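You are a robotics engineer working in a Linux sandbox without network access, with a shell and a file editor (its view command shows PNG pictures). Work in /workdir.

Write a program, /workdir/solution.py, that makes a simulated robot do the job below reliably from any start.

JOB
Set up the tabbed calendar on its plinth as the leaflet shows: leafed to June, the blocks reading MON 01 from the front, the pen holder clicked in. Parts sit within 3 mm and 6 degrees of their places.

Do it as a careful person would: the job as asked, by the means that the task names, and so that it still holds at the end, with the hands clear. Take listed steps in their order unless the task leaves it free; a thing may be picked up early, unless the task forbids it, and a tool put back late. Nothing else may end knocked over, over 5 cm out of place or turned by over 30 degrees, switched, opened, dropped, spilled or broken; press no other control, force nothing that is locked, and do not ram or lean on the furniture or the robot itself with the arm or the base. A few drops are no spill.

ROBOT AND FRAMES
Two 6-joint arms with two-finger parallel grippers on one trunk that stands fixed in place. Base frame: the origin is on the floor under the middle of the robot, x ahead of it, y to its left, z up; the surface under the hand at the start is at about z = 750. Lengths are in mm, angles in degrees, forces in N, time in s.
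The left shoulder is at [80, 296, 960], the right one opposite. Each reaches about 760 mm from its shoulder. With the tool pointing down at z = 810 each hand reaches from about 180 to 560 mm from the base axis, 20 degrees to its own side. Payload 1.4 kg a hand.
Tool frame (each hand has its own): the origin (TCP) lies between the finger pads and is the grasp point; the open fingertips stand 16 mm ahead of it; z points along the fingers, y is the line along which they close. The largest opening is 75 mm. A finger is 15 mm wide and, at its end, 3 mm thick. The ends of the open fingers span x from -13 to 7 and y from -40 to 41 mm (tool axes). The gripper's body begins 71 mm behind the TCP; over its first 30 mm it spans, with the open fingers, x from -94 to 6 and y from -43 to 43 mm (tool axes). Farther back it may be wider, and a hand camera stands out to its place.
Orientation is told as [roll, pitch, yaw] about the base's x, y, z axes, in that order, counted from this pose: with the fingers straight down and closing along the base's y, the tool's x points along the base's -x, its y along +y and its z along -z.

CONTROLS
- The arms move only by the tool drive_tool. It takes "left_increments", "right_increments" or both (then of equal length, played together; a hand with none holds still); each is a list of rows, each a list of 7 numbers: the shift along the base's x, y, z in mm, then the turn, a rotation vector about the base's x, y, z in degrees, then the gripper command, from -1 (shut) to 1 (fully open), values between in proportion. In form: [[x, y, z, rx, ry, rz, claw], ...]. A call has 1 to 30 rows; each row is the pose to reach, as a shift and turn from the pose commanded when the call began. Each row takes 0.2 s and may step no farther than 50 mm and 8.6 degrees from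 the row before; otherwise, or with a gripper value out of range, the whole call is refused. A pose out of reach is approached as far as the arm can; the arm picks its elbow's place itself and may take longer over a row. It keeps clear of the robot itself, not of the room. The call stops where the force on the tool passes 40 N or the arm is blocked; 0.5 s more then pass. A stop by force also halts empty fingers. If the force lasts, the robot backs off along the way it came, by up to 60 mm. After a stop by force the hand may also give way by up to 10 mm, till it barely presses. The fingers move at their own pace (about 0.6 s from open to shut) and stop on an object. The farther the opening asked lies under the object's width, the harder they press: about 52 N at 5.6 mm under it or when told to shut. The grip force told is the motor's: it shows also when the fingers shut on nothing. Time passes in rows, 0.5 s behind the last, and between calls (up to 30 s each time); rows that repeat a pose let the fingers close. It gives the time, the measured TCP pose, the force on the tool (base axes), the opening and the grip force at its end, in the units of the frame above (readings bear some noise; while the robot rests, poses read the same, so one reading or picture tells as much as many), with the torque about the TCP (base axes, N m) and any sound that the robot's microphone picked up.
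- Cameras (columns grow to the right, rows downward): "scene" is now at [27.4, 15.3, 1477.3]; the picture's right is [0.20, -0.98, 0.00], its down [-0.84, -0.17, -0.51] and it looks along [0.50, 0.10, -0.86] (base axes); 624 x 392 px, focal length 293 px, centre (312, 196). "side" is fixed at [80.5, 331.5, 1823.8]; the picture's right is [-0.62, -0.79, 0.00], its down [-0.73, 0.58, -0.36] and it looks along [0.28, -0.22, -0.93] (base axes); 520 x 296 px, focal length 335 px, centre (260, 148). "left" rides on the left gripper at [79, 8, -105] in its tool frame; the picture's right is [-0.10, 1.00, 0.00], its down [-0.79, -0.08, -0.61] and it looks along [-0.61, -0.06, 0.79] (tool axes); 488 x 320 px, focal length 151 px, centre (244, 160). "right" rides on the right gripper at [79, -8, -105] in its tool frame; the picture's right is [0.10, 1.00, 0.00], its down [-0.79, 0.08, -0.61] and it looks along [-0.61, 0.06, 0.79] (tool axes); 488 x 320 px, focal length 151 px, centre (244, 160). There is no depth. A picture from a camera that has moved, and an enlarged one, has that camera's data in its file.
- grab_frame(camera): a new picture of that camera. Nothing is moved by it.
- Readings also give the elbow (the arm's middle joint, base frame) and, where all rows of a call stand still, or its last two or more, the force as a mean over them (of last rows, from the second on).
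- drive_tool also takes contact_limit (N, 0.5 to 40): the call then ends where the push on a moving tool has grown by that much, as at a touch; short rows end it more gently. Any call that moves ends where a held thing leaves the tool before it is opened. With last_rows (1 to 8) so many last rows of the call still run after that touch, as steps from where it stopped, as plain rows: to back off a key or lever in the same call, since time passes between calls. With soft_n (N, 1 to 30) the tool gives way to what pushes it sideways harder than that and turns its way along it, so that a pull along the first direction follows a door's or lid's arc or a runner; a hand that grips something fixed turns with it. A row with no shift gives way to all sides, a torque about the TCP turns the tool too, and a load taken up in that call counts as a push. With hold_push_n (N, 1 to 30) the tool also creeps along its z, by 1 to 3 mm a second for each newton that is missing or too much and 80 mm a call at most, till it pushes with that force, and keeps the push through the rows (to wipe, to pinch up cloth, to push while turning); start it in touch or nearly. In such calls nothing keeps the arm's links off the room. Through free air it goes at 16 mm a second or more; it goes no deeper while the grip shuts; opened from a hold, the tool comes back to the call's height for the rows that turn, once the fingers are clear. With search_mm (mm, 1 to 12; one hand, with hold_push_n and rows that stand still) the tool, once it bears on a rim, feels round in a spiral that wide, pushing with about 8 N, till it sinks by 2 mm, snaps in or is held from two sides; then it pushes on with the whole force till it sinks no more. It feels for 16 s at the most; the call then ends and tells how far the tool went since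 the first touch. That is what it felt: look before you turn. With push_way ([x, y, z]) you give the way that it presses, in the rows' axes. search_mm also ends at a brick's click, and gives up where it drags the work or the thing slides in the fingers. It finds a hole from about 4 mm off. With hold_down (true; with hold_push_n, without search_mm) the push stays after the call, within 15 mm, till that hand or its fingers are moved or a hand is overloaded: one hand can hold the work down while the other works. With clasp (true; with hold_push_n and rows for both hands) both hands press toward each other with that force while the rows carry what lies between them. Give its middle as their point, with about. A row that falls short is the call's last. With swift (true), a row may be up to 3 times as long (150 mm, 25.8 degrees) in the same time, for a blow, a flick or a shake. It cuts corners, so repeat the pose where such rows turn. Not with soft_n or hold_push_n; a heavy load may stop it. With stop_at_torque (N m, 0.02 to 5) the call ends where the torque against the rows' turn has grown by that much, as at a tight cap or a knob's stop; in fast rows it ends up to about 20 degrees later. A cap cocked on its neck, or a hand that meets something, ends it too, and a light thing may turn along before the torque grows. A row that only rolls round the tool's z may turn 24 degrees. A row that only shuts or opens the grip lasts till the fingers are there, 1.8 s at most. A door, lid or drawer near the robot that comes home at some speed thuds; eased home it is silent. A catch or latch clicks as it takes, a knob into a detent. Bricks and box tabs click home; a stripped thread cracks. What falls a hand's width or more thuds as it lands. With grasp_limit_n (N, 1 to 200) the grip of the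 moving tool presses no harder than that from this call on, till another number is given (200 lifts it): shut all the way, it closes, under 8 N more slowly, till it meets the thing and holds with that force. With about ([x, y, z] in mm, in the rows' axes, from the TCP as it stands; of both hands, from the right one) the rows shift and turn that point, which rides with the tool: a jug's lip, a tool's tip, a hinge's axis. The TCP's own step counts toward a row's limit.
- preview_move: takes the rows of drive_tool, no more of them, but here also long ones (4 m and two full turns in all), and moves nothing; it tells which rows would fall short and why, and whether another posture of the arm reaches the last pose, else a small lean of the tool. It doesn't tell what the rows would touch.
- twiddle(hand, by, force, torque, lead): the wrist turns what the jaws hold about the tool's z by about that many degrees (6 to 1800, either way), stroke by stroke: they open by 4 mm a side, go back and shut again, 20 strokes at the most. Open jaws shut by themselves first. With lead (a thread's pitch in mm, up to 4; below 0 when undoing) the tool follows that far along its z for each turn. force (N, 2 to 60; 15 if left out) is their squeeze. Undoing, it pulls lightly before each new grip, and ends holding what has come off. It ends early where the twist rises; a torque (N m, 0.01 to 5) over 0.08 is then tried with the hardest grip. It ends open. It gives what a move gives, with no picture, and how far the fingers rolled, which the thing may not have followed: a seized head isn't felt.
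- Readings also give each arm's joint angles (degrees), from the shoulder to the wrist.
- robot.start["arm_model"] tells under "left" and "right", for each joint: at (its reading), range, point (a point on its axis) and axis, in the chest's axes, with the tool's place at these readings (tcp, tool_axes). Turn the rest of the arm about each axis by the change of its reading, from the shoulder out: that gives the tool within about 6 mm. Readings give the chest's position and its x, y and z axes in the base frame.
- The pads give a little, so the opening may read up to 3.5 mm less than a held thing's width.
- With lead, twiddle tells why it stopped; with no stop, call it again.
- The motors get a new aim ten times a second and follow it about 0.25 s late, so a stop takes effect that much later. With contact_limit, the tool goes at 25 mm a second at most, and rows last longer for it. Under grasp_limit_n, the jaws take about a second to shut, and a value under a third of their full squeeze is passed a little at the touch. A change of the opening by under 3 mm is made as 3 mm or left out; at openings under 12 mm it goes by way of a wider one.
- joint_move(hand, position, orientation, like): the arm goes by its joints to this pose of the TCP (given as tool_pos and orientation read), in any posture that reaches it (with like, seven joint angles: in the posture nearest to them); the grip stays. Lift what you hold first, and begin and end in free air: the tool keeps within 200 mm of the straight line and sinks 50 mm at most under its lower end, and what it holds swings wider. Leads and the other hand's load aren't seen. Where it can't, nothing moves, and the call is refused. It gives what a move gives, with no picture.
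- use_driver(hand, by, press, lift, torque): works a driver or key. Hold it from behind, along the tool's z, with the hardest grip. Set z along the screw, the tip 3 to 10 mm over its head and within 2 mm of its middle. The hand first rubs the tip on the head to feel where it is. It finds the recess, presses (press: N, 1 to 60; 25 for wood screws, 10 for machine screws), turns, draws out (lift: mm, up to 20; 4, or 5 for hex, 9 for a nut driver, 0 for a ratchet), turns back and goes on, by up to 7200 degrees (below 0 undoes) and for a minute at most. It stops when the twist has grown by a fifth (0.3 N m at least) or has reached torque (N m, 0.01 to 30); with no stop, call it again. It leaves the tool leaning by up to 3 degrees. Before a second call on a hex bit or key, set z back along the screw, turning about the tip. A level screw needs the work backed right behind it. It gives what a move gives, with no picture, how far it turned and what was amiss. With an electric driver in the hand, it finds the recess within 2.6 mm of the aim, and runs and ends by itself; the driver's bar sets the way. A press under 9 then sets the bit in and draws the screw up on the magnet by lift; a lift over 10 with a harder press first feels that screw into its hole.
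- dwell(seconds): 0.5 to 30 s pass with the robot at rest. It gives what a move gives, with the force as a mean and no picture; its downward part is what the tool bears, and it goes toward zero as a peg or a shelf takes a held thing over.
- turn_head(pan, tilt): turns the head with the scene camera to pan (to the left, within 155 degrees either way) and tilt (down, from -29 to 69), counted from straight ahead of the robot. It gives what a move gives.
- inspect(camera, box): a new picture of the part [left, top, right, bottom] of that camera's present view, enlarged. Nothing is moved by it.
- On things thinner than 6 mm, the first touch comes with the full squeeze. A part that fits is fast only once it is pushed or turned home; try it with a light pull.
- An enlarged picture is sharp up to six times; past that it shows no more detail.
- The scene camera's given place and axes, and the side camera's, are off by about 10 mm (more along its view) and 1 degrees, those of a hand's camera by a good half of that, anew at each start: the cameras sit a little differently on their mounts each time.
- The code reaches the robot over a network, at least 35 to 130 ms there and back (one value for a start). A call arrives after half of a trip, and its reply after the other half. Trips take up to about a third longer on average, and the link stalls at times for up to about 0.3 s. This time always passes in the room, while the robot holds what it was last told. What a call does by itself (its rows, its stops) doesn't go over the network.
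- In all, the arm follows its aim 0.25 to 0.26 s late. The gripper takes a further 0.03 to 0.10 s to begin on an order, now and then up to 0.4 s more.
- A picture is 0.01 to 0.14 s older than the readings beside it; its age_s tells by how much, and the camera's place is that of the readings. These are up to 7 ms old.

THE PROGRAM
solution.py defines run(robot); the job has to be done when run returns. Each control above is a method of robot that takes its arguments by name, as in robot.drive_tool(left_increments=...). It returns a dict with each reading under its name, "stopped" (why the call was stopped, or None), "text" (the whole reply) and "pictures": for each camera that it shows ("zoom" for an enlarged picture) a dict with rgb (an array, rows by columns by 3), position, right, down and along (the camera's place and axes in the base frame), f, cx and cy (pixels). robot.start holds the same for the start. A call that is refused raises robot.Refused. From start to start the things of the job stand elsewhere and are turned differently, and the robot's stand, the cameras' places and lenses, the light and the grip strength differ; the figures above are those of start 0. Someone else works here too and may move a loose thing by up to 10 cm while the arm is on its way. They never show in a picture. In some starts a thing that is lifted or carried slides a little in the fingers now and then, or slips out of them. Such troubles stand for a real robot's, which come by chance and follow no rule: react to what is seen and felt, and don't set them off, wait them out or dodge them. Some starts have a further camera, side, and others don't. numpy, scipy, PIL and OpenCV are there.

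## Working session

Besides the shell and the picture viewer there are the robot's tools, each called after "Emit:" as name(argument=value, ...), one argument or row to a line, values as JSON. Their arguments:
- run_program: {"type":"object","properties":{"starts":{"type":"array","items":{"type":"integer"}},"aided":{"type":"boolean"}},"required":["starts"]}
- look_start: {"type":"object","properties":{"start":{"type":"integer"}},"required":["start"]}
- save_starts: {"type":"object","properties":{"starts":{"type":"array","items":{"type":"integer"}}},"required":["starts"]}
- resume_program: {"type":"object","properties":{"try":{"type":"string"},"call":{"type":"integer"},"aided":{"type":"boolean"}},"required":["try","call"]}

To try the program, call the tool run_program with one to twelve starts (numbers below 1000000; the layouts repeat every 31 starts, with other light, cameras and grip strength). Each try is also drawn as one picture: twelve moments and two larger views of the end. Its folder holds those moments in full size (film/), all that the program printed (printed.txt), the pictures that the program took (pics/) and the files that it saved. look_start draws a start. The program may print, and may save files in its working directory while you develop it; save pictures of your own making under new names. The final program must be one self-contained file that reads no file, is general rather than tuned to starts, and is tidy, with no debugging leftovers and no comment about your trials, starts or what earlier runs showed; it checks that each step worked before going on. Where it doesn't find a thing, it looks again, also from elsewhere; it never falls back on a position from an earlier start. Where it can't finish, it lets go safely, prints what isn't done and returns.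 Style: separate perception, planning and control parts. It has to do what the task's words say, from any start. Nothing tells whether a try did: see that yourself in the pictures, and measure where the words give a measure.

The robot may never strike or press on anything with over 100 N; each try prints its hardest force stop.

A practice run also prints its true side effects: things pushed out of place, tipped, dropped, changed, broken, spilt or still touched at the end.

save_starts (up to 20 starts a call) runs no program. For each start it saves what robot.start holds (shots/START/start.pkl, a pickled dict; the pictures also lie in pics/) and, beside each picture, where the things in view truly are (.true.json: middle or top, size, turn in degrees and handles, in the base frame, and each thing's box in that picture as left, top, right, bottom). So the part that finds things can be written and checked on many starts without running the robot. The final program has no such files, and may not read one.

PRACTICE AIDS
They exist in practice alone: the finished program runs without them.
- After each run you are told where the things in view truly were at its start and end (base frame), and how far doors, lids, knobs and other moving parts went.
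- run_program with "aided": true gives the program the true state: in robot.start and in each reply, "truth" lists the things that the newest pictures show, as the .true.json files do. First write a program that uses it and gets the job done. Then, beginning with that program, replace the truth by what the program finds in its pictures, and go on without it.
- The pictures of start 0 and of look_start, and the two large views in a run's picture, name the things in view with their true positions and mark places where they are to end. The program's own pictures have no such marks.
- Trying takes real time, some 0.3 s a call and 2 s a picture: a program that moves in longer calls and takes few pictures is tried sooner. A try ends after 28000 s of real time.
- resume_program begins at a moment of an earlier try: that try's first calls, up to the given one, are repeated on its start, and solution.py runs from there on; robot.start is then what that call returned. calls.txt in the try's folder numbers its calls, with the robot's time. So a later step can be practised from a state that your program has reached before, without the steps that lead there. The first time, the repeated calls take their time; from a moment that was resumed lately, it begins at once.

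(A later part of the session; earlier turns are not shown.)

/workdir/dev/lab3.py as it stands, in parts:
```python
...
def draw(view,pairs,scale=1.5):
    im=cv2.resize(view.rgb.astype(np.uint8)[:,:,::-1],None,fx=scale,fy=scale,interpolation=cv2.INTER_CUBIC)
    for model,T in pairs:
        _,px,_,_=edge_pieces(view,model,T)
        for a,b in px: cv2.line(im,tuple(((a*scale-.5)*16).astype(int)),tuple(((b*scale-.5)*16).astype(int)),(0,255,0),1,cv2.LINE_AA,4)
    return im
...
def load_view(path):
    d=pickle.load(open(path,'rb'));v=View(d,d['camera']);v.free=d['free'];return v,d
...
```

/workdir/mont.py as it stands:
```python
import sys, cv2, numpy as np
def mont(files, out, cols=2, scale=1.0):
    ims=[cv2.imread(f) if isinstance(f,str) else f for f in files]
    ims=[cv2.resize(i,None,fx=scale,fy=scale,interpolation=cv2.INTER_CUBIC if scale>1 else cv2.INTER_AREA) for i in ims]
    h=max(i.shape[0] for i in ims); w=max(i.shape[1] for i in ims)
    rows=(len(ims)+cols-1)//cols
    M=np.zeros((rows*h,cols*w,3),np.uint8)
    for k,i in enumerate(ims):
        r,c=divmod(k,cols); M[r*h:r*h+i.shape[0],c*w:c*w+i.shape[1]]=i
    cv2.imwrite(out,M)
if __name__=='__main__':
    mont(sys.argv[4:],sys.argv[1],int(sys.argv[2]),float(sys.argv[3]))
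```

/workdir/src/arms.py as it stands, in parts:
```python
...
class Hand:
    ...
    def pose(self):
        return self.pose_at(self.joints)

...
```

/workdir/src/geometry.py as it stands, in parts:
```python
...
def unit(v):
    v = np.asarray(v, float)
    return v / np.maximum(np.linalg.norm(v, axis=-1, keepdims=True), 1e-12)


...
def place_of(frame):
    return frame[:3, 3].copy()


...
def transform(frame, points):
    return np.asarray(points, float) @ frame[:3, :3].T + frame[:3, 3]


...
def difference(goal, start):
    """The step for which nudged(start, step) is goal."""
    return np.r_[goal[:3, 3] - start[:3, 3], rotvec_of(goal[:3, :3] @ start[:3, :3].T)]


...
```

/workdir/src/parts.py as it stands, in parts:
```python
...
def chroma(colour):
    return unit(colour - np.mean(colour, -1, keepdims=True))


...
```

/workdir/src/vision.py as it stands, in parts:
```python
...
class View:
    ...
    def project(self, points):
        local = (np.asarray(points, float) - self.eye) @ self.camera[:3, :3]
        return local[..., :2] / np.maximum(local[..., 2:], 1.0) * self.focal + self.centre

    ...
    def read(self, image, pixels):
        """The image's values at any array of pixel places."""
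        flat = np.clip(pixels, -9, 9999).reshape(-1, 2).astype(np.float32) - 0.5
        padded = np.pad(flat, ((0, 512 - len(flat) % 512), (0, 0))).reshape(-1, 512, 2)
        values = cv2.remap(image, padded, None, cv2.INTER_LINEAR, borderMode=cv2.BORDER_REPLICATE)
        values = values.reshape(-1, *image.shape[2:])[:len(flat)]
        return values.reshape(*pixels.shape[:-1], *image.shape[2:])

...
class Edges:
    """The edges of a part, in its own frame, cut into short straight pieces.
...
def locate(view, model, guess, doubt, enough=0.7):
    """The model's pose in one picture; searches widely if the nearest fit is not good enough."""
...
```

```bash
cd /workdir; cat src/cell.py src/job.py; cat dev/lab3.py; cat solution.py
```

```text
from plans import *
# ======================================================================
# Control: the robot at its desk
# ======================================================================


class Trouble(Exception):
    """A step did not work."""


def need(condition, what):
    if not condition:
        raise Trouble(what)


class Arm(Pilot):
    """A hand with its camera and its planner."""

    def __init__(self, link, name, room):
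        hand = Hand(link, name)
        super().__init__(hand, HandCamera(hand), room)
        self.name, self.side = name, 1 if name == "left" else -1
        self.rest = pose(TOOL_DOWN, [250, self.side * 490, 1010])

    def park(self):
        return length(difference(self.rest, self.hand.pose)) < 25 or self.go(self.rest)

    def sight(self, model, guess, least, slack=0.0, hidden=()):
        """As Camera.sight, for a part that may have moved by slack (mm)."""
        doubt = self.hand.doubt_at(place_of(guess)) + slack * np.array([1, 1, 0.3, 0.1, 0.1, 0.4])
        return self.camera.sight(model, guess, doubt, least, hidden)

    def close_in(self, grip, before, within=1.0):
        """Comes to rest exactly on the pose before a grip, then goes straight on to the grip."""
        hand = self.hand
        need(hand.glide(before, pace=0.6), f"the {self.name} hand was held up")
        hand.settle(before, within=np.multiply(within, FINE), tries=4)
        need(hand.glide(grip, pace=0.3), f"the {self.name} hand was held up")
        hand.settle(grip, within=np.multiply(1.5 * within, FINE), tries=2)

    def holds(self, width, leeway=2.5):
        return abs(self.hand.opening - width) < leeway

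    def let_go(self, opening, back=50.0):
        self.hand.relax()
        self.hand.open_to(opening)
        self.load = self.load[:0]
        self.hand.glide(self.hand.pose @ offset(z=-back), pace=0.5)

    def telling_pose(self, target, chance):
        """Of some free poses that show the target, the one that tells most about the joints' offsets."""
        options = []
        for _ in range(60):
            yaw, pitch, roll = chance.uniform([-15, 10, -85], [85, 55, 85]) * [-self.side, -1, 1]
            goal = self.camera.aimed(rz(yaw) @ ry(pitch) @ rz(roll) @ TOOL_DOWN, target, chance.uniform(260, 320))
            if self.merit([goal], spare=14, gap=55) >= 1:
                spread = self.hand.spread_at(self.hand.joints_for(goal), place_of(goal))
                travel = np.abs(self.hand.joints_for(goal) - self.hand.joints).max()
                options.append((np.linalg.slogdet(spread)[1] - travel / 250, goal))
        return max(options, key=lambda option: option[0])[1] if options else None

    def calibrate(self, plinth, hidden=()):
        """Learns the camera's mount and the joints' offsets by looking at the plinth from several sides."""
        chance = np.random.default_rng(1)
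        measured, looks = self.camera.measure_mount(), 0
        for _ in range(10):
            goal = self.telling_pose(place_of(plinth), chance)
            if goal is not None and self.go(goal):
                measured = measured or self.camera.measure_mount()
                seen = self.sight(PLINTH_EDGES, plinth, 0.65, hidden=hidden)
                if measured and seen is not None:
                    self.hand.learn_offsets(seen, plinth)
                    looks += 1
            if looks == 5:
                break
        need(looks >= 3, f"the {self.name} hand could not see the plinth")
from cell import *
# ======================================================================
# The job, step by step
# ======================================================================
RIB_WIDTH, BOARDS_WIDTH, RINGS_WIDTH = 70.6, 4.0, 11.4


class Job:
    def __init__(self, robot):
        self.link, self.layout = Link(robot), Layout()
        self.head = Camera(self.link, "scene")
        self.left, self.right = self.arms = [Arm(self.link, name, self.layout) for name in ("left", "right")]
        self.left.other, self.right.other = self.right, self.left
        self.front, self.tabs, self.month = None, None, 0

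    def park(self):
        for arm in self.arms:
            arm.park()

    def calendar_corners(self):
        return transform(self.layout["calendar"], box_corners(*CALENDAR_BOX))

    def calibrate(self):
        for arm in self.arms:
            arm.calibrate(self.layout["plinth"], [self.calendar_corners()])
            arm.park()

    # ---- the plinth ----

    def plan_plinth_turn(self):
        def suits(arm, grip, frames):
            return arm.merit([frame @ grip for frame in frames], FULL_OPENING, ("plinth",), spare=3, gap=5) >= 1

        start = self.layout["plinth"]
        holds = [(arm, grip) for grip in RIB_GRIPS for arm in self.arms if suits(arm, grip, [start, shifted(start, 25 * Z)])]
        for way in plinth_ways(self.layout):
            for arm, grip in holds:
                if suits(arm, grip, way[::-1]):
                    return arm, grip, way
        raise Trouble("there is no room to turn the plinth")

    def turn_plinth(self):
        arm, grip, way = self.plan_plinth_turn()
        hand, plinth = arm.hand, self.layout["plinth"]
        hand.open_to(FULL_OPENING)
        homeward = unit((hand.chain.points[0] - place_of(plinth)) * [1, 1, 0])
        above = [shifted(plinth @ grip, 60 * Z + way * homeward) for way in (0, 20, 40, 60)]
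        need(arm.go(arm.best(above, spare=15)), "the plinth is out of reach")
        seen = arm.sight(PLINTH_EDGES, plinth, 0.6, hidden=[self.calendar_corners()])
        need(seen is not None, "the plinth is not where it was")
        arm.close_in(shifted(seen @ grip, 2 * Z), shifted(seen @ grip, 12 * Z))
        hand.lean(-10 * Z, rows=3)
        for force in (10, 200):
            hand.open_to(0, grasp_limit_n=force)
        need(arm.holds(RIB_WIDTH), "the fingers missed the plinth's grooves")
        way = [frame @ grip for frame in way]
        for goals, pace in ((way[:1], 0.3), (way[1:2], 0.3), (way[2:3], 0.3), (way[3:-2], 0.7), (way[-2:-1], 0.4)):
            hand.glide(*goals, pace=pace)
            need(arm.holds(RIB_WIDTH), "the plinth slipped from the fingers")
            hand.settle(goals[-1], within=np.full(6, 2.5), tries=3)
        hand.glide(way[-1], pace=0.1, learn=False)
        hand.lean(-10 * Z, rows=3)
        arm.let_go(FULL_OPENING, 70)
        self.layout.note("plinth", way[-1] @ inverse(grip))

    # ---- step 1: the calendar into the grooves ----

    def lift_calendar(self):
        """Takes the lying calendar by its lower edge. Gives the left hand's pose in the calendar's frame."""
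        arm, hand, lying = self.left, self.left.hand, self.layout["calendar"]
        looks = [lying @ pose(rx(20) @ rz(yaw) @ TOOL_DOWN, [-30, -150, 150]) for yaw in (60, 90, 30)]
        need(arm.go(arm.best(looks)), "the calendar is out of reach")
        lying = arm.sight(self.front, lying, 0.7, slack=10)
        need(lying is not None, "the calendar is not where it was")
        posture = arm.best(FOOT_POSTURES, lambda each: [lying @ at for at in foot_approach(*each)],
                           opening=FOOT_OPENING, ignore=("calendar", "riser", "desk"), spare=8, gap=9)
        need(posture is not None, "the calendar's lower edge is out of reach")
        ready, before, grip, *lift = foot_approach(*posture)
        hand.open_to(FOOT_OPENING)
        need(arm.go(lying @ ready), "the calendar is out of reach")
        lying = arm.sight(self.front, lying, 0.45)
        need(lying is not None, "the calendar is not where it was")
        arm.close_in(lying @ grip, lying @ before, within=2)
        hand.open_to(0, grasp_limit_n=200)
        hand.glide(*[lying @ at for at in lift], pace=0.4)
        need(arm.holds(BOARDS_WIDTH), "the left hand missed the calendar")
        self.layout.remove("calendar")
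        arm.load = balls_of("calendar", foot_grip(posture[0]))
        return foot_grip(posture[0])

    def take_by_rings(self, calendar, looks):
        """Closes the right hand on the rings. Gives its pose in the calendar's frame."""
        arm, hand = self.right, self.right.hand
        hand.open_to(50)
        for look, slack in zip(looks, (10, 4)):
            need(arm.go(calendar @ look), "the calendar's rings are out of reach")
            calendar = arm.sight(self.front, calendar, 0.5, slack)
            need(calendar is not None, "the right hand can't see the calendar")
        hand.glide(*[calendar @ at for at in RING_APPROACH[:-1]], pace=0.6)
        arm.close_in(calendar @ ring_grip(), calendar @ RING_APPROACH[-1])
        grip = inverse(calendar) @ hand.pose
        hand.open_to(0, grasp_limit_n=200)
        need(arm.holds(RINGS_WIDTH), "the right hand missed the calendar's rings")
        return grip

    def hand_over(self, foot):
        """Passes the calendar to the right hand. Once its lower edge is let go, its back board swings out."""
        left, right = self.arms
        offers = (each for each in handover_poses() if right.merit(
            [each @ at for at in (*RING_LOOKS, *RING_APPROACH, ring_grip())], 50, ("other arm",), spare=8) >= 1)
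        offer = left.best(offers, lambda each: [each @ foot], spare=8)
        need(offer is not None and left.go(offer @ foot, pace=0.6), "there is no room to pass the calendar over")
        left.hand.settle(offer @ foot, within=np.full(6, 3.0), tries=2)
        need(left.holds(BOARDS_WIDTH), "the calendar slipped from the left hand")
        grip = self.take_by_rings(left.hand.pose @ inverse(foot), RING_LOOKS)
        left.let_go(40, 70)
        right.load = np.r_[balls_of("calendar", grip), moved_balls(inverse(grip) @ BACK_BOARD, surface_balls(*BACK_BOARD_BOX, 20))]
        left.park()
        return grip

    def watch_calendar(self, calendar):
        """The pose of the upright calendar in the plinth's frame, as the left hand sees the two."""
        arm, plinth = self.left, self.layout["plinth"]
        view = arm.camera.look(np.r_[transform(plinth, PLINTH_CORNERS), transform(calendar, TENT_CORNERS)], 14)
        front = locate(view, self.front, calendar, (8, 8, 8, 2, 2, 2), 0.6)
        view.hide(transform(front.frame, TENT_CORNERS))
        base = locate(view, PLINTH_EDGES, plinth, arm.hand.doubt_at(place_of(plinth)))
        need(front.support > 0.5 and base.support > 0.55, "the left hand can't see the calendar over the plinth")
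        return inverse(base.frame) @ front.frame

    def set_in_grooves(self, grip, height):
        """Lowers the calendar from this height while the left hand watches it, and lets it go."""
        left, right = self.arms
        hand, plinth = right.hand, self.layout["plinth"]
        left.hand.open_to(0)
        eyes = transform(plinth, [[-240, -170, 190], [-260, -150, 220], [-200, -200, 220]])
        need(left.go(left.viewpoint(transform(plinth, [-30, 10, 45]), eyes)), "the left hand can't get a view")
        for _ in range(8):
            goal = shifted(plinth @ STANDING @ grip, height * Z)
            hand.glide(goal, pace=0.2)
            hand.settle(goal, transform(inverse(grip), [0, FOOT, -40]), (0.8, 0.8, 1.5, 0.8, 0.5, 0.5), tries=5)
            need(right.holds(RINGS_WIDTH), "the calendar slipped from the right hand")
            seen = self.watch_calendar(hand.pose @ inverse(grip))
            grip = inverse(plinth @ seen) @ hand.pose
            lowered = shifted(seen, -height * Z)
            if height == 3 and seating_error(lowered, CALENDAR_WAIST) < 1.6 and in_grooves(lowered):
                break
            height = 3 if height <= 12 and seating_error(lowered) < 3 else 12
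        hand.glide(shifted(plinth @ STANDING @ grip, -1.5 * Z), pace=0.08, learn=False)
        right.let_go(34)
        self.layout.note_standing(plinth @ STANDING)

    def stand_calendar(self):
        grip = self.hand_over(self.lift_calendar())
        above = shifted(self.layout["plinth"] @ STANDING @ grip, 45 * Z)
        need(self.right.go(above, pace=0.5), "there is no way to the plinth")
        self.set_in_grooves(grip, 25)

    def seat_calendar_anew(self):
        calendar = self.layout["calendar"]
        height = 3 if in_grooves(inverse(self.layout["plinth"]) @ calendar) else 12
        grip = self.take_by_rings(calendar, RING_LOOKS[1:])
        if height > 3:
            self.right.hand.glide(shifted(self.right.hand.pose, height * Z), pace=0.2)
        self.set_in_grooves(grip, height)

    def inspect_calendar(self):
        """Measures the standing calendar and its plinth, and reads the month off the first tab in front.

        Gives the calendar's pose in the plinth's frame.
        """
        self.park()
        plinth, calendar = self.layout["plinth"], self.layout["calendar"]
        view = self.head.look(np.r_[transform(plinth, PLINTH_CORNERS), transform(calendar, TENT_CORNERS)], 10)
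        model = calendar_edges(JUNE)
        model.prints = self.tabs[JUNE:]
        front = locate(view, model, calendar, (6, 6, 2, 2, 2, 3)).frame
        in_front = [month for month in range(12) if tab_shows(view, self.tabs, front, month)]
        need(len(in_front) > 3, "the calendar is not to be seen on its plinth")
        if in_front[0] != self.month:
            self.month, self.front = in_front[0], printed_calendar(view, front, in_front[0])
        view.hide(transform(front, TENT_CORNERS))
        base = locate(view, PLINTH_EDGES, plinth, (5, 5, 0.3, 0.1, 0.1, 2))
        need(base.support > 0.5, "the plinth is not where it was")
        self.layout.note("plinth", base.frame)
        self.layout.note_standing(front)
        return inverse(base.frame) @ front

    # ---- step 2: leafing ----

    def turn_leaf(self, month):
        """Lifts one leaf by its tab and lets it fall behind; the right hand takes the tabs on the right."""
        arm = self.left if month % 2 else self.right
        hand, calendar = arm.hand, self.layout["calendar"]
        posture = arm.best(LEAF_POSTURES, lambda each: [calendar @ at for at in leaf_stroke(month, each)],
                           opening=0, ignore=("calendar",), spare=8, gap=9)
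        need(posture is not None, "a tab is out of reach")
        ready, beside, behind, *over, away = leaf_stroke(month, posture)
        hand.open_to(0)
        need(arm.go(calendar @ ready), "there is no way to a tab")
        calendar = arm.sight(self.front, calendar, 0.45)
        need(calendar is not None, f"the {arm.name} hand can't see the tabs")
        arm.close_in(calendar @ behind, calendar @ beside, within=1.5)
        hand.glide(*[calendar @ at for at in over])
        hand.glide(calendar @ away)
import sys; sys.path.insert(0,'/workdir/src'); sys.path.insert(0,'/workdir/dev')
import pickle,os,time,traceback
import job as _job,cell as _cell,eyes as _eyes,vision as _vision,arms as _arms
from job import *
np.set_printoptions(precision=1,suppress=True,linewidth=200)
LOG=open('log.txt','a') if '/runs/' in os.getcwd() else sys.stdout
def log(*a,**k): print(*a,file=LOG,flush=True,**k)
def truth(link,name,k=0):
    t=[t for t in link.readings.get('truth',[]) if t['name']==name]
    return t[k] if len(t)>k else None
def tr(link,*names):
    for t in link.readings.get('truth',[]):
        if any(n in t['name'] for n in names): log('   T',t['name'],t['centre'],t.get('yaw',''),t.get('tilt',''),t.get('now',''))
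def draw(view,pairs,scale=1.5):
    im=cv2.resize(view.rgb.astype(np.uint8)[:,:,::-1],None,fx=scale,fy=scale,interpolation=cv2.INTER_CUBIC)
    for model,T in pairs:
        _,px,_,_=edge_pieces(view,model,T)
        for a,b in px: cv2.line(im,tuple(((a*scale-.5)*16).astype(int)),tuple(((b*scale-.5)*16).astype(int)),(0,255,0),1,cv2.LINE_AA,4)
    return im
_n=[0]
def snap(view,*pairs,tag='',**more):
    _n[0]+=1;cv2.imwrite(f'dbg_{_n[0]:03d}_{tag}.png',draw(view,pairs))
    pickle.dump(dict(rgb=view.rgb.astype(np.uint8),f=view.focal,cx=view.centre[0],cy=view.centre[1],camera=view.camera,free=view.free,**more),open(f'view_{_n[0]:03d}.pkl','wb'))
def load_view(path):
    d=pickle.load(open(path,'rb'));v=View(d,d['camera']);v.free=d['free'];return v,d
_locate=_vision.locate
def traced(view,model,guess,doubt,*a,**k):
    fit=_locate(view,model,guess,doubt,*a,**k);f=sys._getframe(1);who=f.f_code.co_name
    while who=='sight': f=f.f_back;who=f.f_code.co_name
    snap(view,(model,fit.frame),tag=who,guess=guess,frame=fit.frame,doubt=doubt)
    log(f' [{_n[0]}]',who,round(fit.support,2),fit.count,difference(fit.frame,guess),'sp',fit.spread[:3]);return fit
if '/runs/' in os.getcwd():
    for m in list(sys.modules.values()):
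        if getattr(m,'locate',None) is _locate: m.locate=traced
    _send=Hand.send
    def send(s,aims,**o):
        r=_send(s,aims,**o)
        if s.halted: log('  HALT',s.name,s.halted,s.link.readings.get(s.halted,''),s.joints)
        return r
    Hand.send=send
def fill(lay,ts):
    cubes=['white','red'];F=lambda t,dz=0:pose(rz(t['yaw']),np.array(t['centre'])+[0,0,dz])
    for t in ts:
        n=t['name']
        if n=='calendar plinth': lay.note('plinth',F(t,9))
        if n=='tabbed calendar': C=F(t)@offset(0,81.5,1);lay.note('calendar',C);lay.note('riser',C)
        if n=='date cube' and cubes: lay.note(cubes.pop(0),F(t))
        if n=='weekday block': lay.note('weekday',F(t))
        if n=='pen holder': lay.note('holder',F(t,-28));lay.note('rack',F(t,-52)@offset(28))
        if n=='desk pen': lay.note('pen',F(t,-67))
    lay.note_pad(lay['rack']@offset(-300,-100,0))
def aided_survey(j):
    for a in j.arms: a.hand.swing(a.rest)
    snap(j.head.look(),tag='survey',truth=j.link.readings['truth']);fill(j.layout,j.link.readings['truth']);P=j.layout['plinth']
    v=j.head.look(transform(P,PLINTH_CORNERS),20);f=locate(v,PLINTH_EDGES,P,(20,20,20,1.5,1.5,2));j.head.pose=P@inverse(f.frame)@j.head.pose
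    for x in (-280,0,290): snap(j.head.look(transform(j.layout['pad'],box_corners([x-190,-215,0],[x+190,215,40])),0),tag='tile',truth=j.link.readings['truth'])
    C=j.layout['calendar'];v=j.head.look(transform(C,box_corners(*CALENDAR_BOX)),12);j.front=printed_calendar(v,locate(v,CALENDAR_EDGES,C,(8,8,4,1,1,3)).frame,0);j.tabs=j.front.prints[:12]
    for k in('holder','weekday','white','red'):
        if k in j.layout.poses: snap(j.head.look(transform(j.layout[k],box_corners(*SHAPES[k][0])),25),tag=k,truth=j.link.readings['truth'])
def save(j,name):
    r=j.link.robot;j.link.robot=None;j.link.readings.pop('pictures',None);pickle.dump(j,open(name+'.pkl','wb'));j.link.robot=r
    log('saved',name,'clock',j.link.readings['clock'],'call',r._n-1)
def load(robot,path):
    j=pickle.load(open(path,'rb'));j.link.robot=robot;j.link.readings.update(robot.start);return j
def peek(j,*names):
    j.head.look(transform(j.layout['plinth'],box_corners([-200,-130,-20],[220,130,220])));tr(j.link,*names)
if '/runs/' in os.getcwd():
    TRACE=open('trace.txt','a');_call=Link.call
    def call(s,control,**a):
        r=_call(s,control,**a)
        if control not in('inspect','grab_frame'):
            h='left' if 'left_increments' in a else 'right';R=s.readings;f=sys._getframe(1);names=[]
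            while f and len(names)<6:
                if f.f_code.co_name not in('send','follow','run','<module>'): names.append(f.f_code.co_name)
                if f.f_code.co_name=='run': break
                f=f.f_back
            print(s.robot._n-1,R['clock'],h[0],len(a.get(h+'_increments',[])),'/'.join(names[:3][::-1]),R[h+'_tool_pos'],R[h+'_orientation'],'w',R[h+'_gripper_width'],R[h+'_grip_force'],'F',R[h+'_force'],r.get('stopped') or '',*[f'{k}:{r[k]}' for k in r if any(w in k for w in('sound','search','heard','felt'))],file=TRACE,flush=True)
        return r
    Link.call=call
    _settle=Hand.settle
    def settle(s,goal,point=None,*a,**k):
        r=_settle(s,goal,point,*a,**k);c=offset(*(FINGERTIP if point is None else point));print('   settled',r,difference(goal@c,s.pose@c),file=TRACE,flush=True);return r
    Hand.settle=settle
def autopsy(j,e):
    print('TROUBLE',e);log(*[l for l in traceback.format_exc().split('\n') if 'File' in l or 'rror' in l or 'Trouble' in l],sep='\n')
    for a in j.arms: snap(a.camera.look(),tag='end_'+a.name);log(a.name,a.hand.opening)
    save(j,'failed')
if '/runs/' in os.getcwd():
    JL=open('joints.txt','a');_send2=Hand.send
    def send2(s,aims,**o):
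        q0=s.joints;r=_send2(s,aims,**o);q=s.joints;a=s.chain.solve(s.aim,q)[0];b=s.chain.solve(aims[-2],q)[0] if len(aims)>1 else q0
        print(s.link.robot._n-1,int(s.name=='left'),len(aims),int(r),round(s.opening,1),*np.r_[q0,q,a,b,s.leads.ravel()].round(3),file=JL,flush=True);return r
    Hand.send=send2
import sys; sys.path.insert(0,'/workdir/dev')
from lab3 import *
def insp(j):
    s=j.inspect_calendar();log('month',j.month,'waist',round(seating_error(s,CALENDAR_WAIST),1),in_grooves(s),transform(s,[0,-81.5,-1])-transform(STANDING,[0,-81.5,-1]),difference(s,STANDING)[3:]);tr(j.link,'tabbed cal');return s
def run(robot):
    j=Job(robot)
    try:
        aided_survey(j);j.calibrate();save(j,'calibrated')
        while abs(wrap(yaw_of(j.layout['plinth'])-yaw_of(j.layout['pad'])))>8:
            j.turn_plinth();j.park();j.layout.note('plinth',j.head.sight(PLINTH_EDGES,j.layout['plinth'],(8,8,.3,.1,.1,4),0.5,[j.calendar_corners()]));tr(j.link,'plinth');log(place_of(j.layout['plinth']),yaw_of(j.layout['plinth']));save(j,'turned')
        j.stand_calendar();save(j,'stood')
        for m in range(7):
            insp(j)
            if j.month>=5: break
            j.turn_leaf(j.month)
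        j.seat_calendar_anew();insp(j);save(j,'leafed')
        a=j.right;a.hand.open_to(75)
        for k in('weekday','white','red','holder'):
            t=place_of(j.layout[k])+(40*Z if k=='holder' else 0)
            for az in (100,170,240,320):
                g=a.viewpoint(t,[t+rz(az+d)@[r,0,h] for r,h in((120,110),(100,150)) for d in(0,20,-20)])
                if a.go(g): snap(a.camera.look(t+box_corners([-35,-35,-25],[35,35,25]),10),tag='data_'+k,truth=j.link.readings['truth'],name=k,guess=j.layout[k])
        j.park()
    except Trouble as e: autopsy(j,e)
```

```bash
cd /workdir; cat dev/mock.py dev/offroom.py; cat dbg py; ls runs/035_start0 | head -80
```

```text
"""./py dev/mock.py START... : dry run of solution.py on a kinematic robot; every fit returns its guess."""
import sys,os,pickle,runpy,json,time
os.makedirs('/tmp/runs/mock',exist_ok=True);os.chdir('/tmp/runs/mock')
for f in os.listdir('.'): os.remove(f)
sys.path[:0]=['/workdir/src','/workdir/dev']
import vision
vision.locate=lambda view,model,guess,*a,**k: vision.Fit(guess,1.0,100,vision.np.zeros(6))
from lab3 import *
import lab3
from offroom import truths
lab3.snap=lambda *a,**k:None
import job
job.tab_shows=lambda view,prints,frame,month: month>=getattr(job,'MONTH',0)
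_tl=Job.turn_leaf
def tl(s,m): _tl(s,m);job.MONTH=m+1
Job.turn_leaf=tl
Arm.holds=lambda *a,**k:True
class Mock:
    class Refused(Exception): pass
    def __init__(s,n):
        s.start=pickle.load(open(f'/workdir/shots/{n}/start.pkl','rb'));s.start['truth']=truths(n);s._n=1;s.n=n
        s.link=Link(s);s.h={k:Hand(s.link,k) for k in('left','right')};s.q={k:h.joints for k,h in s.h.items()};s.aim={k:h.aim for k,h in s.h.items()};s.r=s.link.readings
    def reply(s,**k):
        s._n+=1;return dict(s.r,stopped=None,**k)
    def grab_frame(s,camera): return s.reply()
    def inspect(s,camera,box): return s.reply(pictures={'zoom':s.start['pictures'][camera]})
    def turn_head(s,pan,tilt): return s.reply()
    def dwell(s,seconds): return s.reply()
    def drive_tool(s,**a):
        for k,h in s.h.items():
            rows=a.get(k+'_increments')
            if rows:
                json.dumps(a);R=np.array(rows);D=np.diff(np.r_[np.zeros((1,7)),R],axis=0)
                assert len(R)<=30 and np.linalg.norm(D[:,:3],axis=1).max()<=50 and abs(R[:,6]).max()<=1
                for row in R:
                    g=nudged(s.aim[k],row);q,_=h.chain.solve(g,s.q[k]);s.q[k]=np.clip(s.q[k],q-h.DEAD_BAND,q+h.DEAD_BAND)
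                s.aim[k]=g;T=h.chain.forward(s.q[k]);s.r[k+'_tool_pos']=T[:3,3];s.r[k+'_orientation']=Rotation.from_matrix(T[:3,:3]@TOOL_DOWN).as_euler('xyz',degrees=True)
                s.r[k+'_joint angles']=np.insert(s.q[k],2,0);s.r[k+'_gripper_width']=(R[-1,6]+1)*37.5;s.r['clock']=round(s.r['clock']+.2*len(R)+.6,1)
        return s.reply()
lab3.MOCK=True
for n in sys.argv[1:]:
    job.MONTH=0;t=time.time();m=Mock(int(n));runpy.run_path('/workdir/solution.py')['run'](m);print('mock',n,'clock',m.r['clock'],'calls',m._n,f'cpu {time.time()-t:.0f}')
import sys; sys.path.insert(0,'/workdir/src')
import pickle,os,json
from cell import *
np.set_printoptions(precision=1,suppress=True,linewidth=200)
class FakeRobot:
    def __init__(s,n): s.start=pickle.load(open(f'/workdir/shots/{n}/start.pkl','rb'))
def truths(n):
    out=[]
    for c in ('scene','side','left','right'):
        f=f'/workdir/shots/{n}/pics/000_{c}.true.json'
        if os.path.exists(f):
            for t in json.load(open(f))['things']:
                if not any(o['name']==t['name'] and o['centre']==t['centre'] for o in out): out.append(t)
    return out
def fill(lay,ts):
    cubes=['white','red'];F=lambda t,dz=0:pose(rz(t['yaw']),np.array(t['centre'])+[0,0,dz])
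    for t in ts:
        n=t['name']
        if n=='calendar plinth': lay.note('plinth',F(t,9))
        if n=='tabbed calendar': C=F(t)@offset(0,81.5,1);lay.note('calendar',C);lay.note('riser',C)
        if n=='date cube' and cubes: lay.note(cubes.pop(0),F(t))
        if n=='weekday block': lay.note('weekday',F(t))
        if n=='pen holder': lay.note('holder',F(t,-28));lay.note('rack',F(t,-52)@offset(28))
        if n=='desk pen': lay.note('pen',F(t,-67))
    lay.note_pad(lay['rack']@offset(-300,-100,0))
_r0=FakeRobot(0)
def world(n):
    _lk=Link(_r0);lay=Layout();fill(lay,truths(n));L,R=Arm(_lk,'left',lay),Arm(_lk,'right',lay);L.other,R.other=R,L
    for a in(L,R): put(a,a.rest)
    return lay,L,R
def put(a,T):
    h=a.hand;j=h.joints_for(T);r=h.link.readings;r[a.name+'_tool_pos']=T[:3,3];r[a.name+'_orientation']=Rotation.from_matrix(T[:3,:3]@TOOL_DOWN).as_euler('xyz',degrees=True);r[a.name+'_joint angles']=np.insert(j,2,0)
def why(a,poses,opening=None,ignore=()):
    out=[];j=None
    for T in poses:
        j=a.hand.joints_for(T,j)
        if j is None: out.append('unreach');continue
        g=a.gaps(j,opening,ignore);k=min(g,key=g.get);c=a.hand.chain
        out.append(f"{k}:{g[k]:.0f}/J{np.minimum(j-c.low,c.high-j).argmin()+1}:{c.room(j):.0f}")
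    return ' '.join(out)
#!/bin/bash
# dbg RUNDIR cols scale patterns...
r=$(ls -d /workdir/runs/$1*|head -1); c=$2; s=$3; shift 3; rm -f /tmp/a.png; f=""
if [ $# -eq 0 ]; then f=$(ls $r/dbg_*.png); else for n in "$@"; do f="$f $(ls $r/$n*.png)"; done; fi
echo $f | sed "s#$r/##g"; python3 /workdir/mont.py /tmp/a.png $c $s $f
#!/bin/bash
rm -f /tmp/a.png
PYTHONPATH=$PYTHONPATH:/workdir/dev:/workdir/src exec python3 "$@"
calibrated.pkl
calls.txt
dbg_001_survey.png
dbg_002_aided_survey.png
dbg_003_tile.png
dbg_004_tile.png
dbg_005_tile.png
dbg_006_aided_survey.png
dbg_007_holder.png
dbg_008_weekday.png
dbg_009_white.png
dbg_010_red.png
dbg_011_measure_mount.png
dbg_012_calibrate.png
dbg_013_calibrate.png
dbg_014_calibrate.png
dbg_015_calibrate.png
dbg_016_calibrate.png
dbg_017_measure_mount.png
dbg_018_calibrate.png
dbg_019_calibrate.png
dbg_020_calibrate.png
dbg_021_calibrate.png
dbg_022_calibrate.png
dbg_023_lift_calendar.png
dbg_024_lift_calendar.png
dbg_025_take_by_rings.png
dbg_026_take_by_rings.png
dbg_027_watch_calendar.png
dbg_028_watch_calendar.png
dbg_029_watch_calendar.png
dbg_030_watch_calendar.png
dbg_031_watch_calendar.png
dbg_032_watch_calendar.png
dbg_033_watch_calendar.png
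dbg_034_watch_calendar.png
dbg_035_inspect_calendar.png
dbg_036_inspect_calendar.png
dbg_037_turn_leaf.png
dbg_038_inspect_calendar.png
dbg_039_inspect_calendar.png
dbg_040_turn_leaf.png
dbg_041_inspect_calendar.png
dbg_042_inspect_calendar.png
dbg_043_turn_leaf.png
dbg_044_inspect_calendar.png
dbg_045_inspect_calendar.png
dbg_046_turn_leaf.png
dbg_047_inspect_calendar.png
dbg_048_inspect_calendar.png
dbg_049_turn_leaf.png
dbg_050_inspect_calendar.png
dbg_051_inspect_calendar.png
dbg_052_take_by_rings.png
dbg_053_watch_calendar.png
dbg_054_watch_calendar.png
dbg_055_watch_calendar.png
dbg_056_watch_calendar.png
dbg_057_watch_calendar.png
dbg_058_watch_calendar.png
dbg_059_watch_calendar.png
dbg_060_watch_calendar.png
dbg_061_watch_calendar.png
dbg_062_watch_calendar.png
dbg_063_watch_calendar.png
dbg_064_watch_calendar.png
dbg_065_watch_calendar.png
dbg_066_watch_calendar.png
dbg_067_watch_calendar.png
dbg_068_watch_calendar.png
dbg_069_inspect_calendar.png
dbg_070_inspect_calendar.png
dbg_071_data_weekday.png
dbg_072_data_weekday.png
dbg_073_data_weekday.png
dbg_074_data_weekday.png
dbg_075_data_white.png
dbg_076_data_white.png
dbg_077_data_white.png
dbg_078_data_white.png
```

```bash
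cd /workdir; ./dbg 035_start0 4 0.5 'dbg_0??_data'; ls runs/035_start0 | grep data; python3 -c "
from PIL import Image; print(Image.open('/tmp/a.png').size)"
```

```text
dbg_071_data_weekday.png dbg_072_data_weekday.png dbg_073_data_weekday.png dbg_074_data_weekday.png dbg_075_data_white.png dbg_076_data_white.png dbg_077_data_white.png dbg_078_data_white.png dbg_079_data_red.png dbg_080_data_red.png dbg_081_data_red.png dbg_082_data_red.png dbg_083_data_holder.png dbg_084_data_holder.png dbg_085_data_holder.png dbg_086_data_holder.png
dbg_071_data_weekday.png
dbg_072_data_weekday.png
dbg_073_data_weekday.png
dbg_074_data_weekday.png
dbg_075_data_white.png
dbg_076_data_white.png
dbg_077_data_white.png
dbg_078_data_white.png
dbg_079_data_red.png
dbg_080_data_red.png
dbg_081_data_red.png
dbg_082_data_red.png
dbg_083_data_holder.png
dbg_084_data_holder.png
dbg_085_data_holder.png
dbg_086_data_holder.png
(1464, 960)
```

View /tmp/a.png

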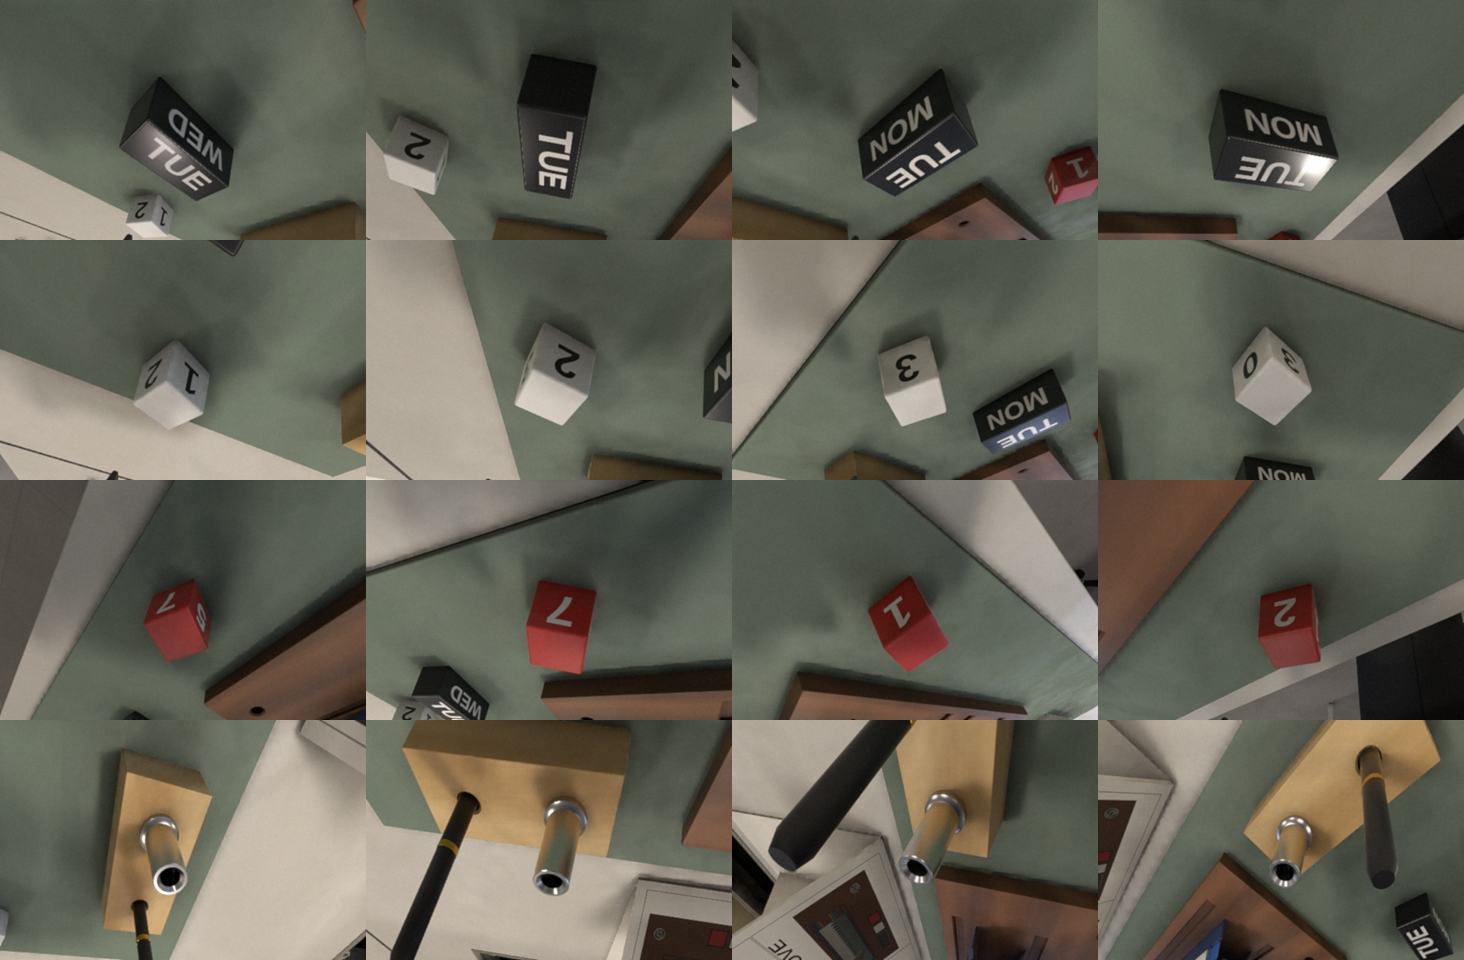

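```bash
cd /workdir; cat > /tmp/faces.py <<'E'
from lab3 import *
import glob
T={'weekday':DARKER,'white':PLAIN,'red':chroma(np.array([170.,30,35]))}
def face_img(view,F,size,k,s=5):
    # k: 0 front(-y) 1 right 2 back 3 left 4 top
    R=[rz(90*k)@rx(90) for k in range(4)]+[np.eye(3)]
    R=R[k];half=np.abs(R.T@size)/2;sq=F@pose(R,R@Z*half[2])
    if unit(view.eye-place_of(sq))@sq[:3,2]<0.35: return None
    xs=np.arange(-half[0],half[0],1/s)+.5/s;ys=-(np.arange(-half[1],half[1],1/s)+.5/s)
    g=np.stack(np.meshgrid(xs,ys),-1);g=np.concatenate([g,0*g[...,:1]],-1)
    return view.read(view.rgb,view.project(transform(sq,g)))
rows={};ims=[]
for f in sorted(glob.glob('runs/035_start*/dbg_*_data_*.png')):
    n=f.split('dbg_')[1][:3];v,d=load_view(os.path.dirname(f)+f'/view_{n}.pkl');k=d['name']
    if k=='holder': continue
    size=BLOCK_SIZES[k];m=Edges(6).box(-size/2+.3,size/2-.3,T[k])
    fit=locate(v,m,d['guess'],(5,5,2,1,1,3));print(f[5:],round(fit.support,2),fit.count,difference(fit.frame,d['guess']))
    ims.append(cv2.resize(draw(v,[(m,fit.frame)]),(366,240)))
    for i in range(5):
        im=face_img(v,fit.frame,size,i)
        if im is not None: rows.setdefault(k,[]).append(cv2.putText(np.ascontiguousarray(im.astype(np.uint8)[:,:,::-1]),str(i),(2,12),0,.45,(0,255,0)))
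pickle.dump(rows,open('/tmp/faces.pkl','wb'))
W=1550;out=[]
for k,r in rows.items():
    line=[];w=0
    for im in r+[None]:
        if im is None or w+im.shape[1]>W:
            out.append(np.pad(np.hstack(line),((0,2),(0,W-w),(0,0))));line=[];w=0
        if im is not None: line.append(im);w+=im.shape[1]
cv2.imwrite('/tmp/a.png',np.vstack(out))
E
./py /tmp/faces.py
```

```text
035_start0/dbg_071_data_weekday.png 0.92 55 [-0.3 -3.4 -0.6 -0.9  0.6  0.5]
035_start0/dbg_072_data_weekday.png 1.0 30 [ 0.7 -0.1 -0.2 -0.2  0.8 -0. ]
035_start0/dbg_073_data_weekday.png 0.9 54 [ 0.3  0.5 -2.5 -2.6  0.2 -0.1]
035_start0/dbg_074_data_weekday.png 0.88 53 [-4.3  2.1 -1.8  0.8  1.8  1.4]
035_start0/dbg_075_data_white.png 0.95 42 [-0.4 -4.7 -0.6 -1.8  0.4  0.9]
035_start0/dbg_076_data_white.png 0.92 41 [ 1.4 -0.3 -1.  -1.2 -0.6  0.3]
035_start0/dbg_077_data_white.png 0.89 31 [ 0.9 -0.7 -1.6  0.4 -0.6  0.8]
035_start0/dbg_078_data_white.png 0.87 39 [-2.7  0.9 -0.9  0.9  1.6  0.9]
035_start0/dbg_079_data_red.png 0.96 43 [-1.2 -5.3 -0.6 -0.   0.8  0.3]
035_start0/dbg_080_data_red.png 1.0 25 [ 1.  -2.6  0.8  0.1  0.3  0.6]
035_start0/dbg_081_data_red.png 0.92 23 [ 1.5 -0.4 -1.3  0.6 -0.2  0.1]
035_start0/dbg_082_data_red.png 0.8 36 [-4.8 -0.9  0.6  0.7  1.6  1. ]
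035_start15/dbg_077_data_weekday.png 0.8 36 [-3.5 -3.9 -2.1 -1.8  0.5  0.6]
035_start15/dbg_078_data_weekday.png 0.86 43 [-1.7 -0.3 -1.8 -0.8 -0.1 -0.4]
035_start15/dbg_079_data_weekday.png 0.92 55 [-2.4 -0.9 -3.4 -1.1  0.5 -0.1]
035_start15/dbg_080_data_weekday.png 0.7 42 [-5.8  1.1 -0.6 -0.   0.9  1. ]
035_start15/dbg_081_data_white.png 0.93 42 [-5.4 -4.4 -0.5 -2.4  1.2 -0.4]
035_start15/dbg_082_data_white.png 0.86 30 [-4.1 -4.  -3.  -1.  -0.  -0.4]
035_start15/dbg_083_data_white.png 0.93 42 [-4.7  0.7 -1.2 -0.8  0.9  0.3]
035_start15/dbg_084_data_white.png 0.98 44 [-6.3  0.7 -0.1  0.9  1.1  0. ]
035_start15/dbg_085_data_red.png 0.95 42 [-2.7 -4.5 -1.8 -1.4  0.4 -0.3]
035_start15/dbg_086_data_red.png 0.94 33 [-2.2 -4.  -0.6 -0.3  0.3 -0.1]
035_start15/dbg_087_data_red.png 0.84 38 [-1.9 -2.  -2.3 -0.9  0.6 -0.6]
035_start15/dbg_088_data_red.png 1.0 45 [-5.9  0.6 -2.  -0.2  0.6  0.2]Traceback (most recent call last):
  File "/tmp/faces.py", line 28, in <module>
    out.append(np.pad(np.hstack(line),((0,2),(0,W-w),(0,0))));line=[];w=0
                      ~~~~~~~~~^^^^^^
    return _nx.concatenate(arrs, 1, dtype=dtype, casting=casting)
           ~~~~~~~~~~~~~~~^^^^^^^^^^^^^^^^^^^^^^^^^^^^^^^^^^^^^^^
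ValueError: all the input array dimensions except for the concatenation axis must match exactly, but along dimension 0, the array at index 0 has size 150 and the array at index 2 has size 151
```

View /tmp/a.png

```text
The path /tmp/a.png does not exist. Please provide a valid path.
```

```bash
cd /workdir; sed -i 's/xs=np.arange(-half\[0\],half\[0\],1\/s)+.5\/s;ys=-(np.arange(-half\[1\],half\[1\],1\/s)+.5\/s)/half=half.round(3);xs=np.arange(-half[0],half[0]-1e-3,1\/s)+.5\/s;ys=-(np.arange(-half[1],half[1]-1e-3,1\/s)+.5\/s)/' /tmp/faces.py; ./py /tmp/faces.py >/dev/null
```

```text
(no output)
```

View /tmp/a.png

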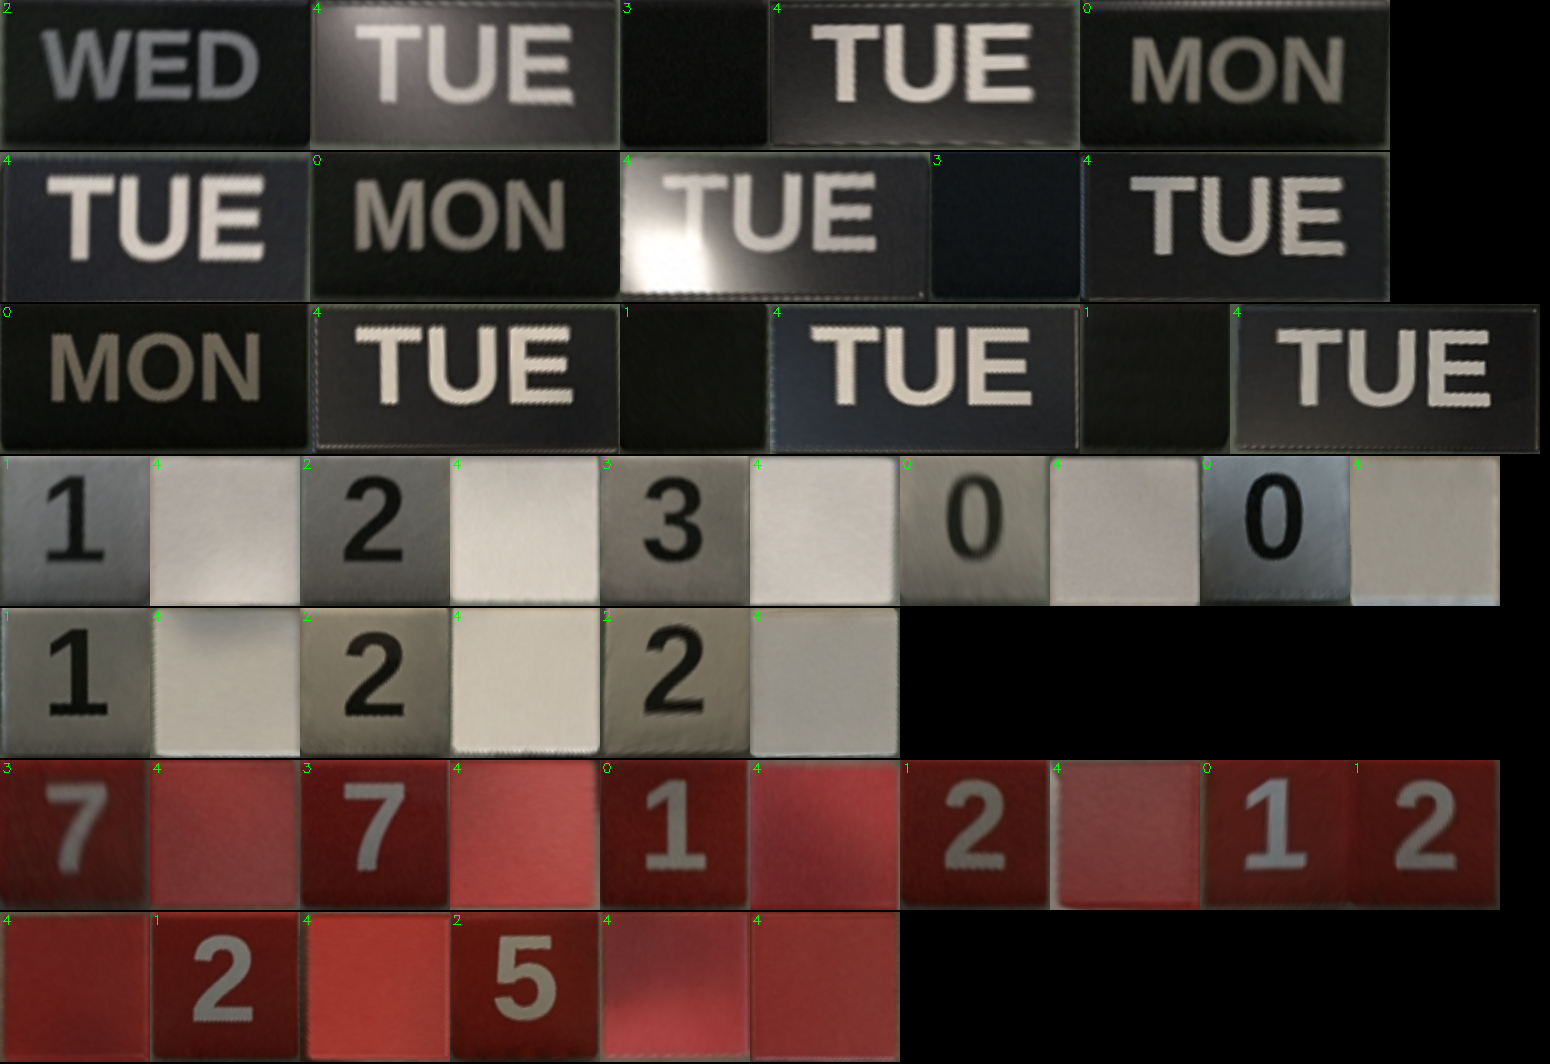

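```bash
cd /workdir; ls runs/*/dbg_001_survey.png | tr '\n' ' '; python3 mont.py /tmp/a.png 4 0.62 $(for i in 0 1 2 3 4 5 6 7 8 9 10 11 12 13 14 15 16 17 18 19; do echo shots/$i/pics/000_scene.png; done); python3 -c "
from PIL import Image; print(Image.open('/tmp/a.png').size)"
```

```text
runs/025_start12/dbg_001_survey.png runs/025_start15/dbg_001_survey.png runs/027_start12/dbg_001_survey.png runs/027_start3/dbg_001_survey.png runs/030_start12/dbg_001_survey.png runs/030_start3/dbg_001_survey.png runs/034_start12/dbg_001_survey.png runs/034_start13/dbg_001_survey.png runs/034_start3/dbg_001_survey.png runs/035_start0/dbg_001_survey.png runs/035_start15/dbg_001_survey.png (1548, 1215)
```

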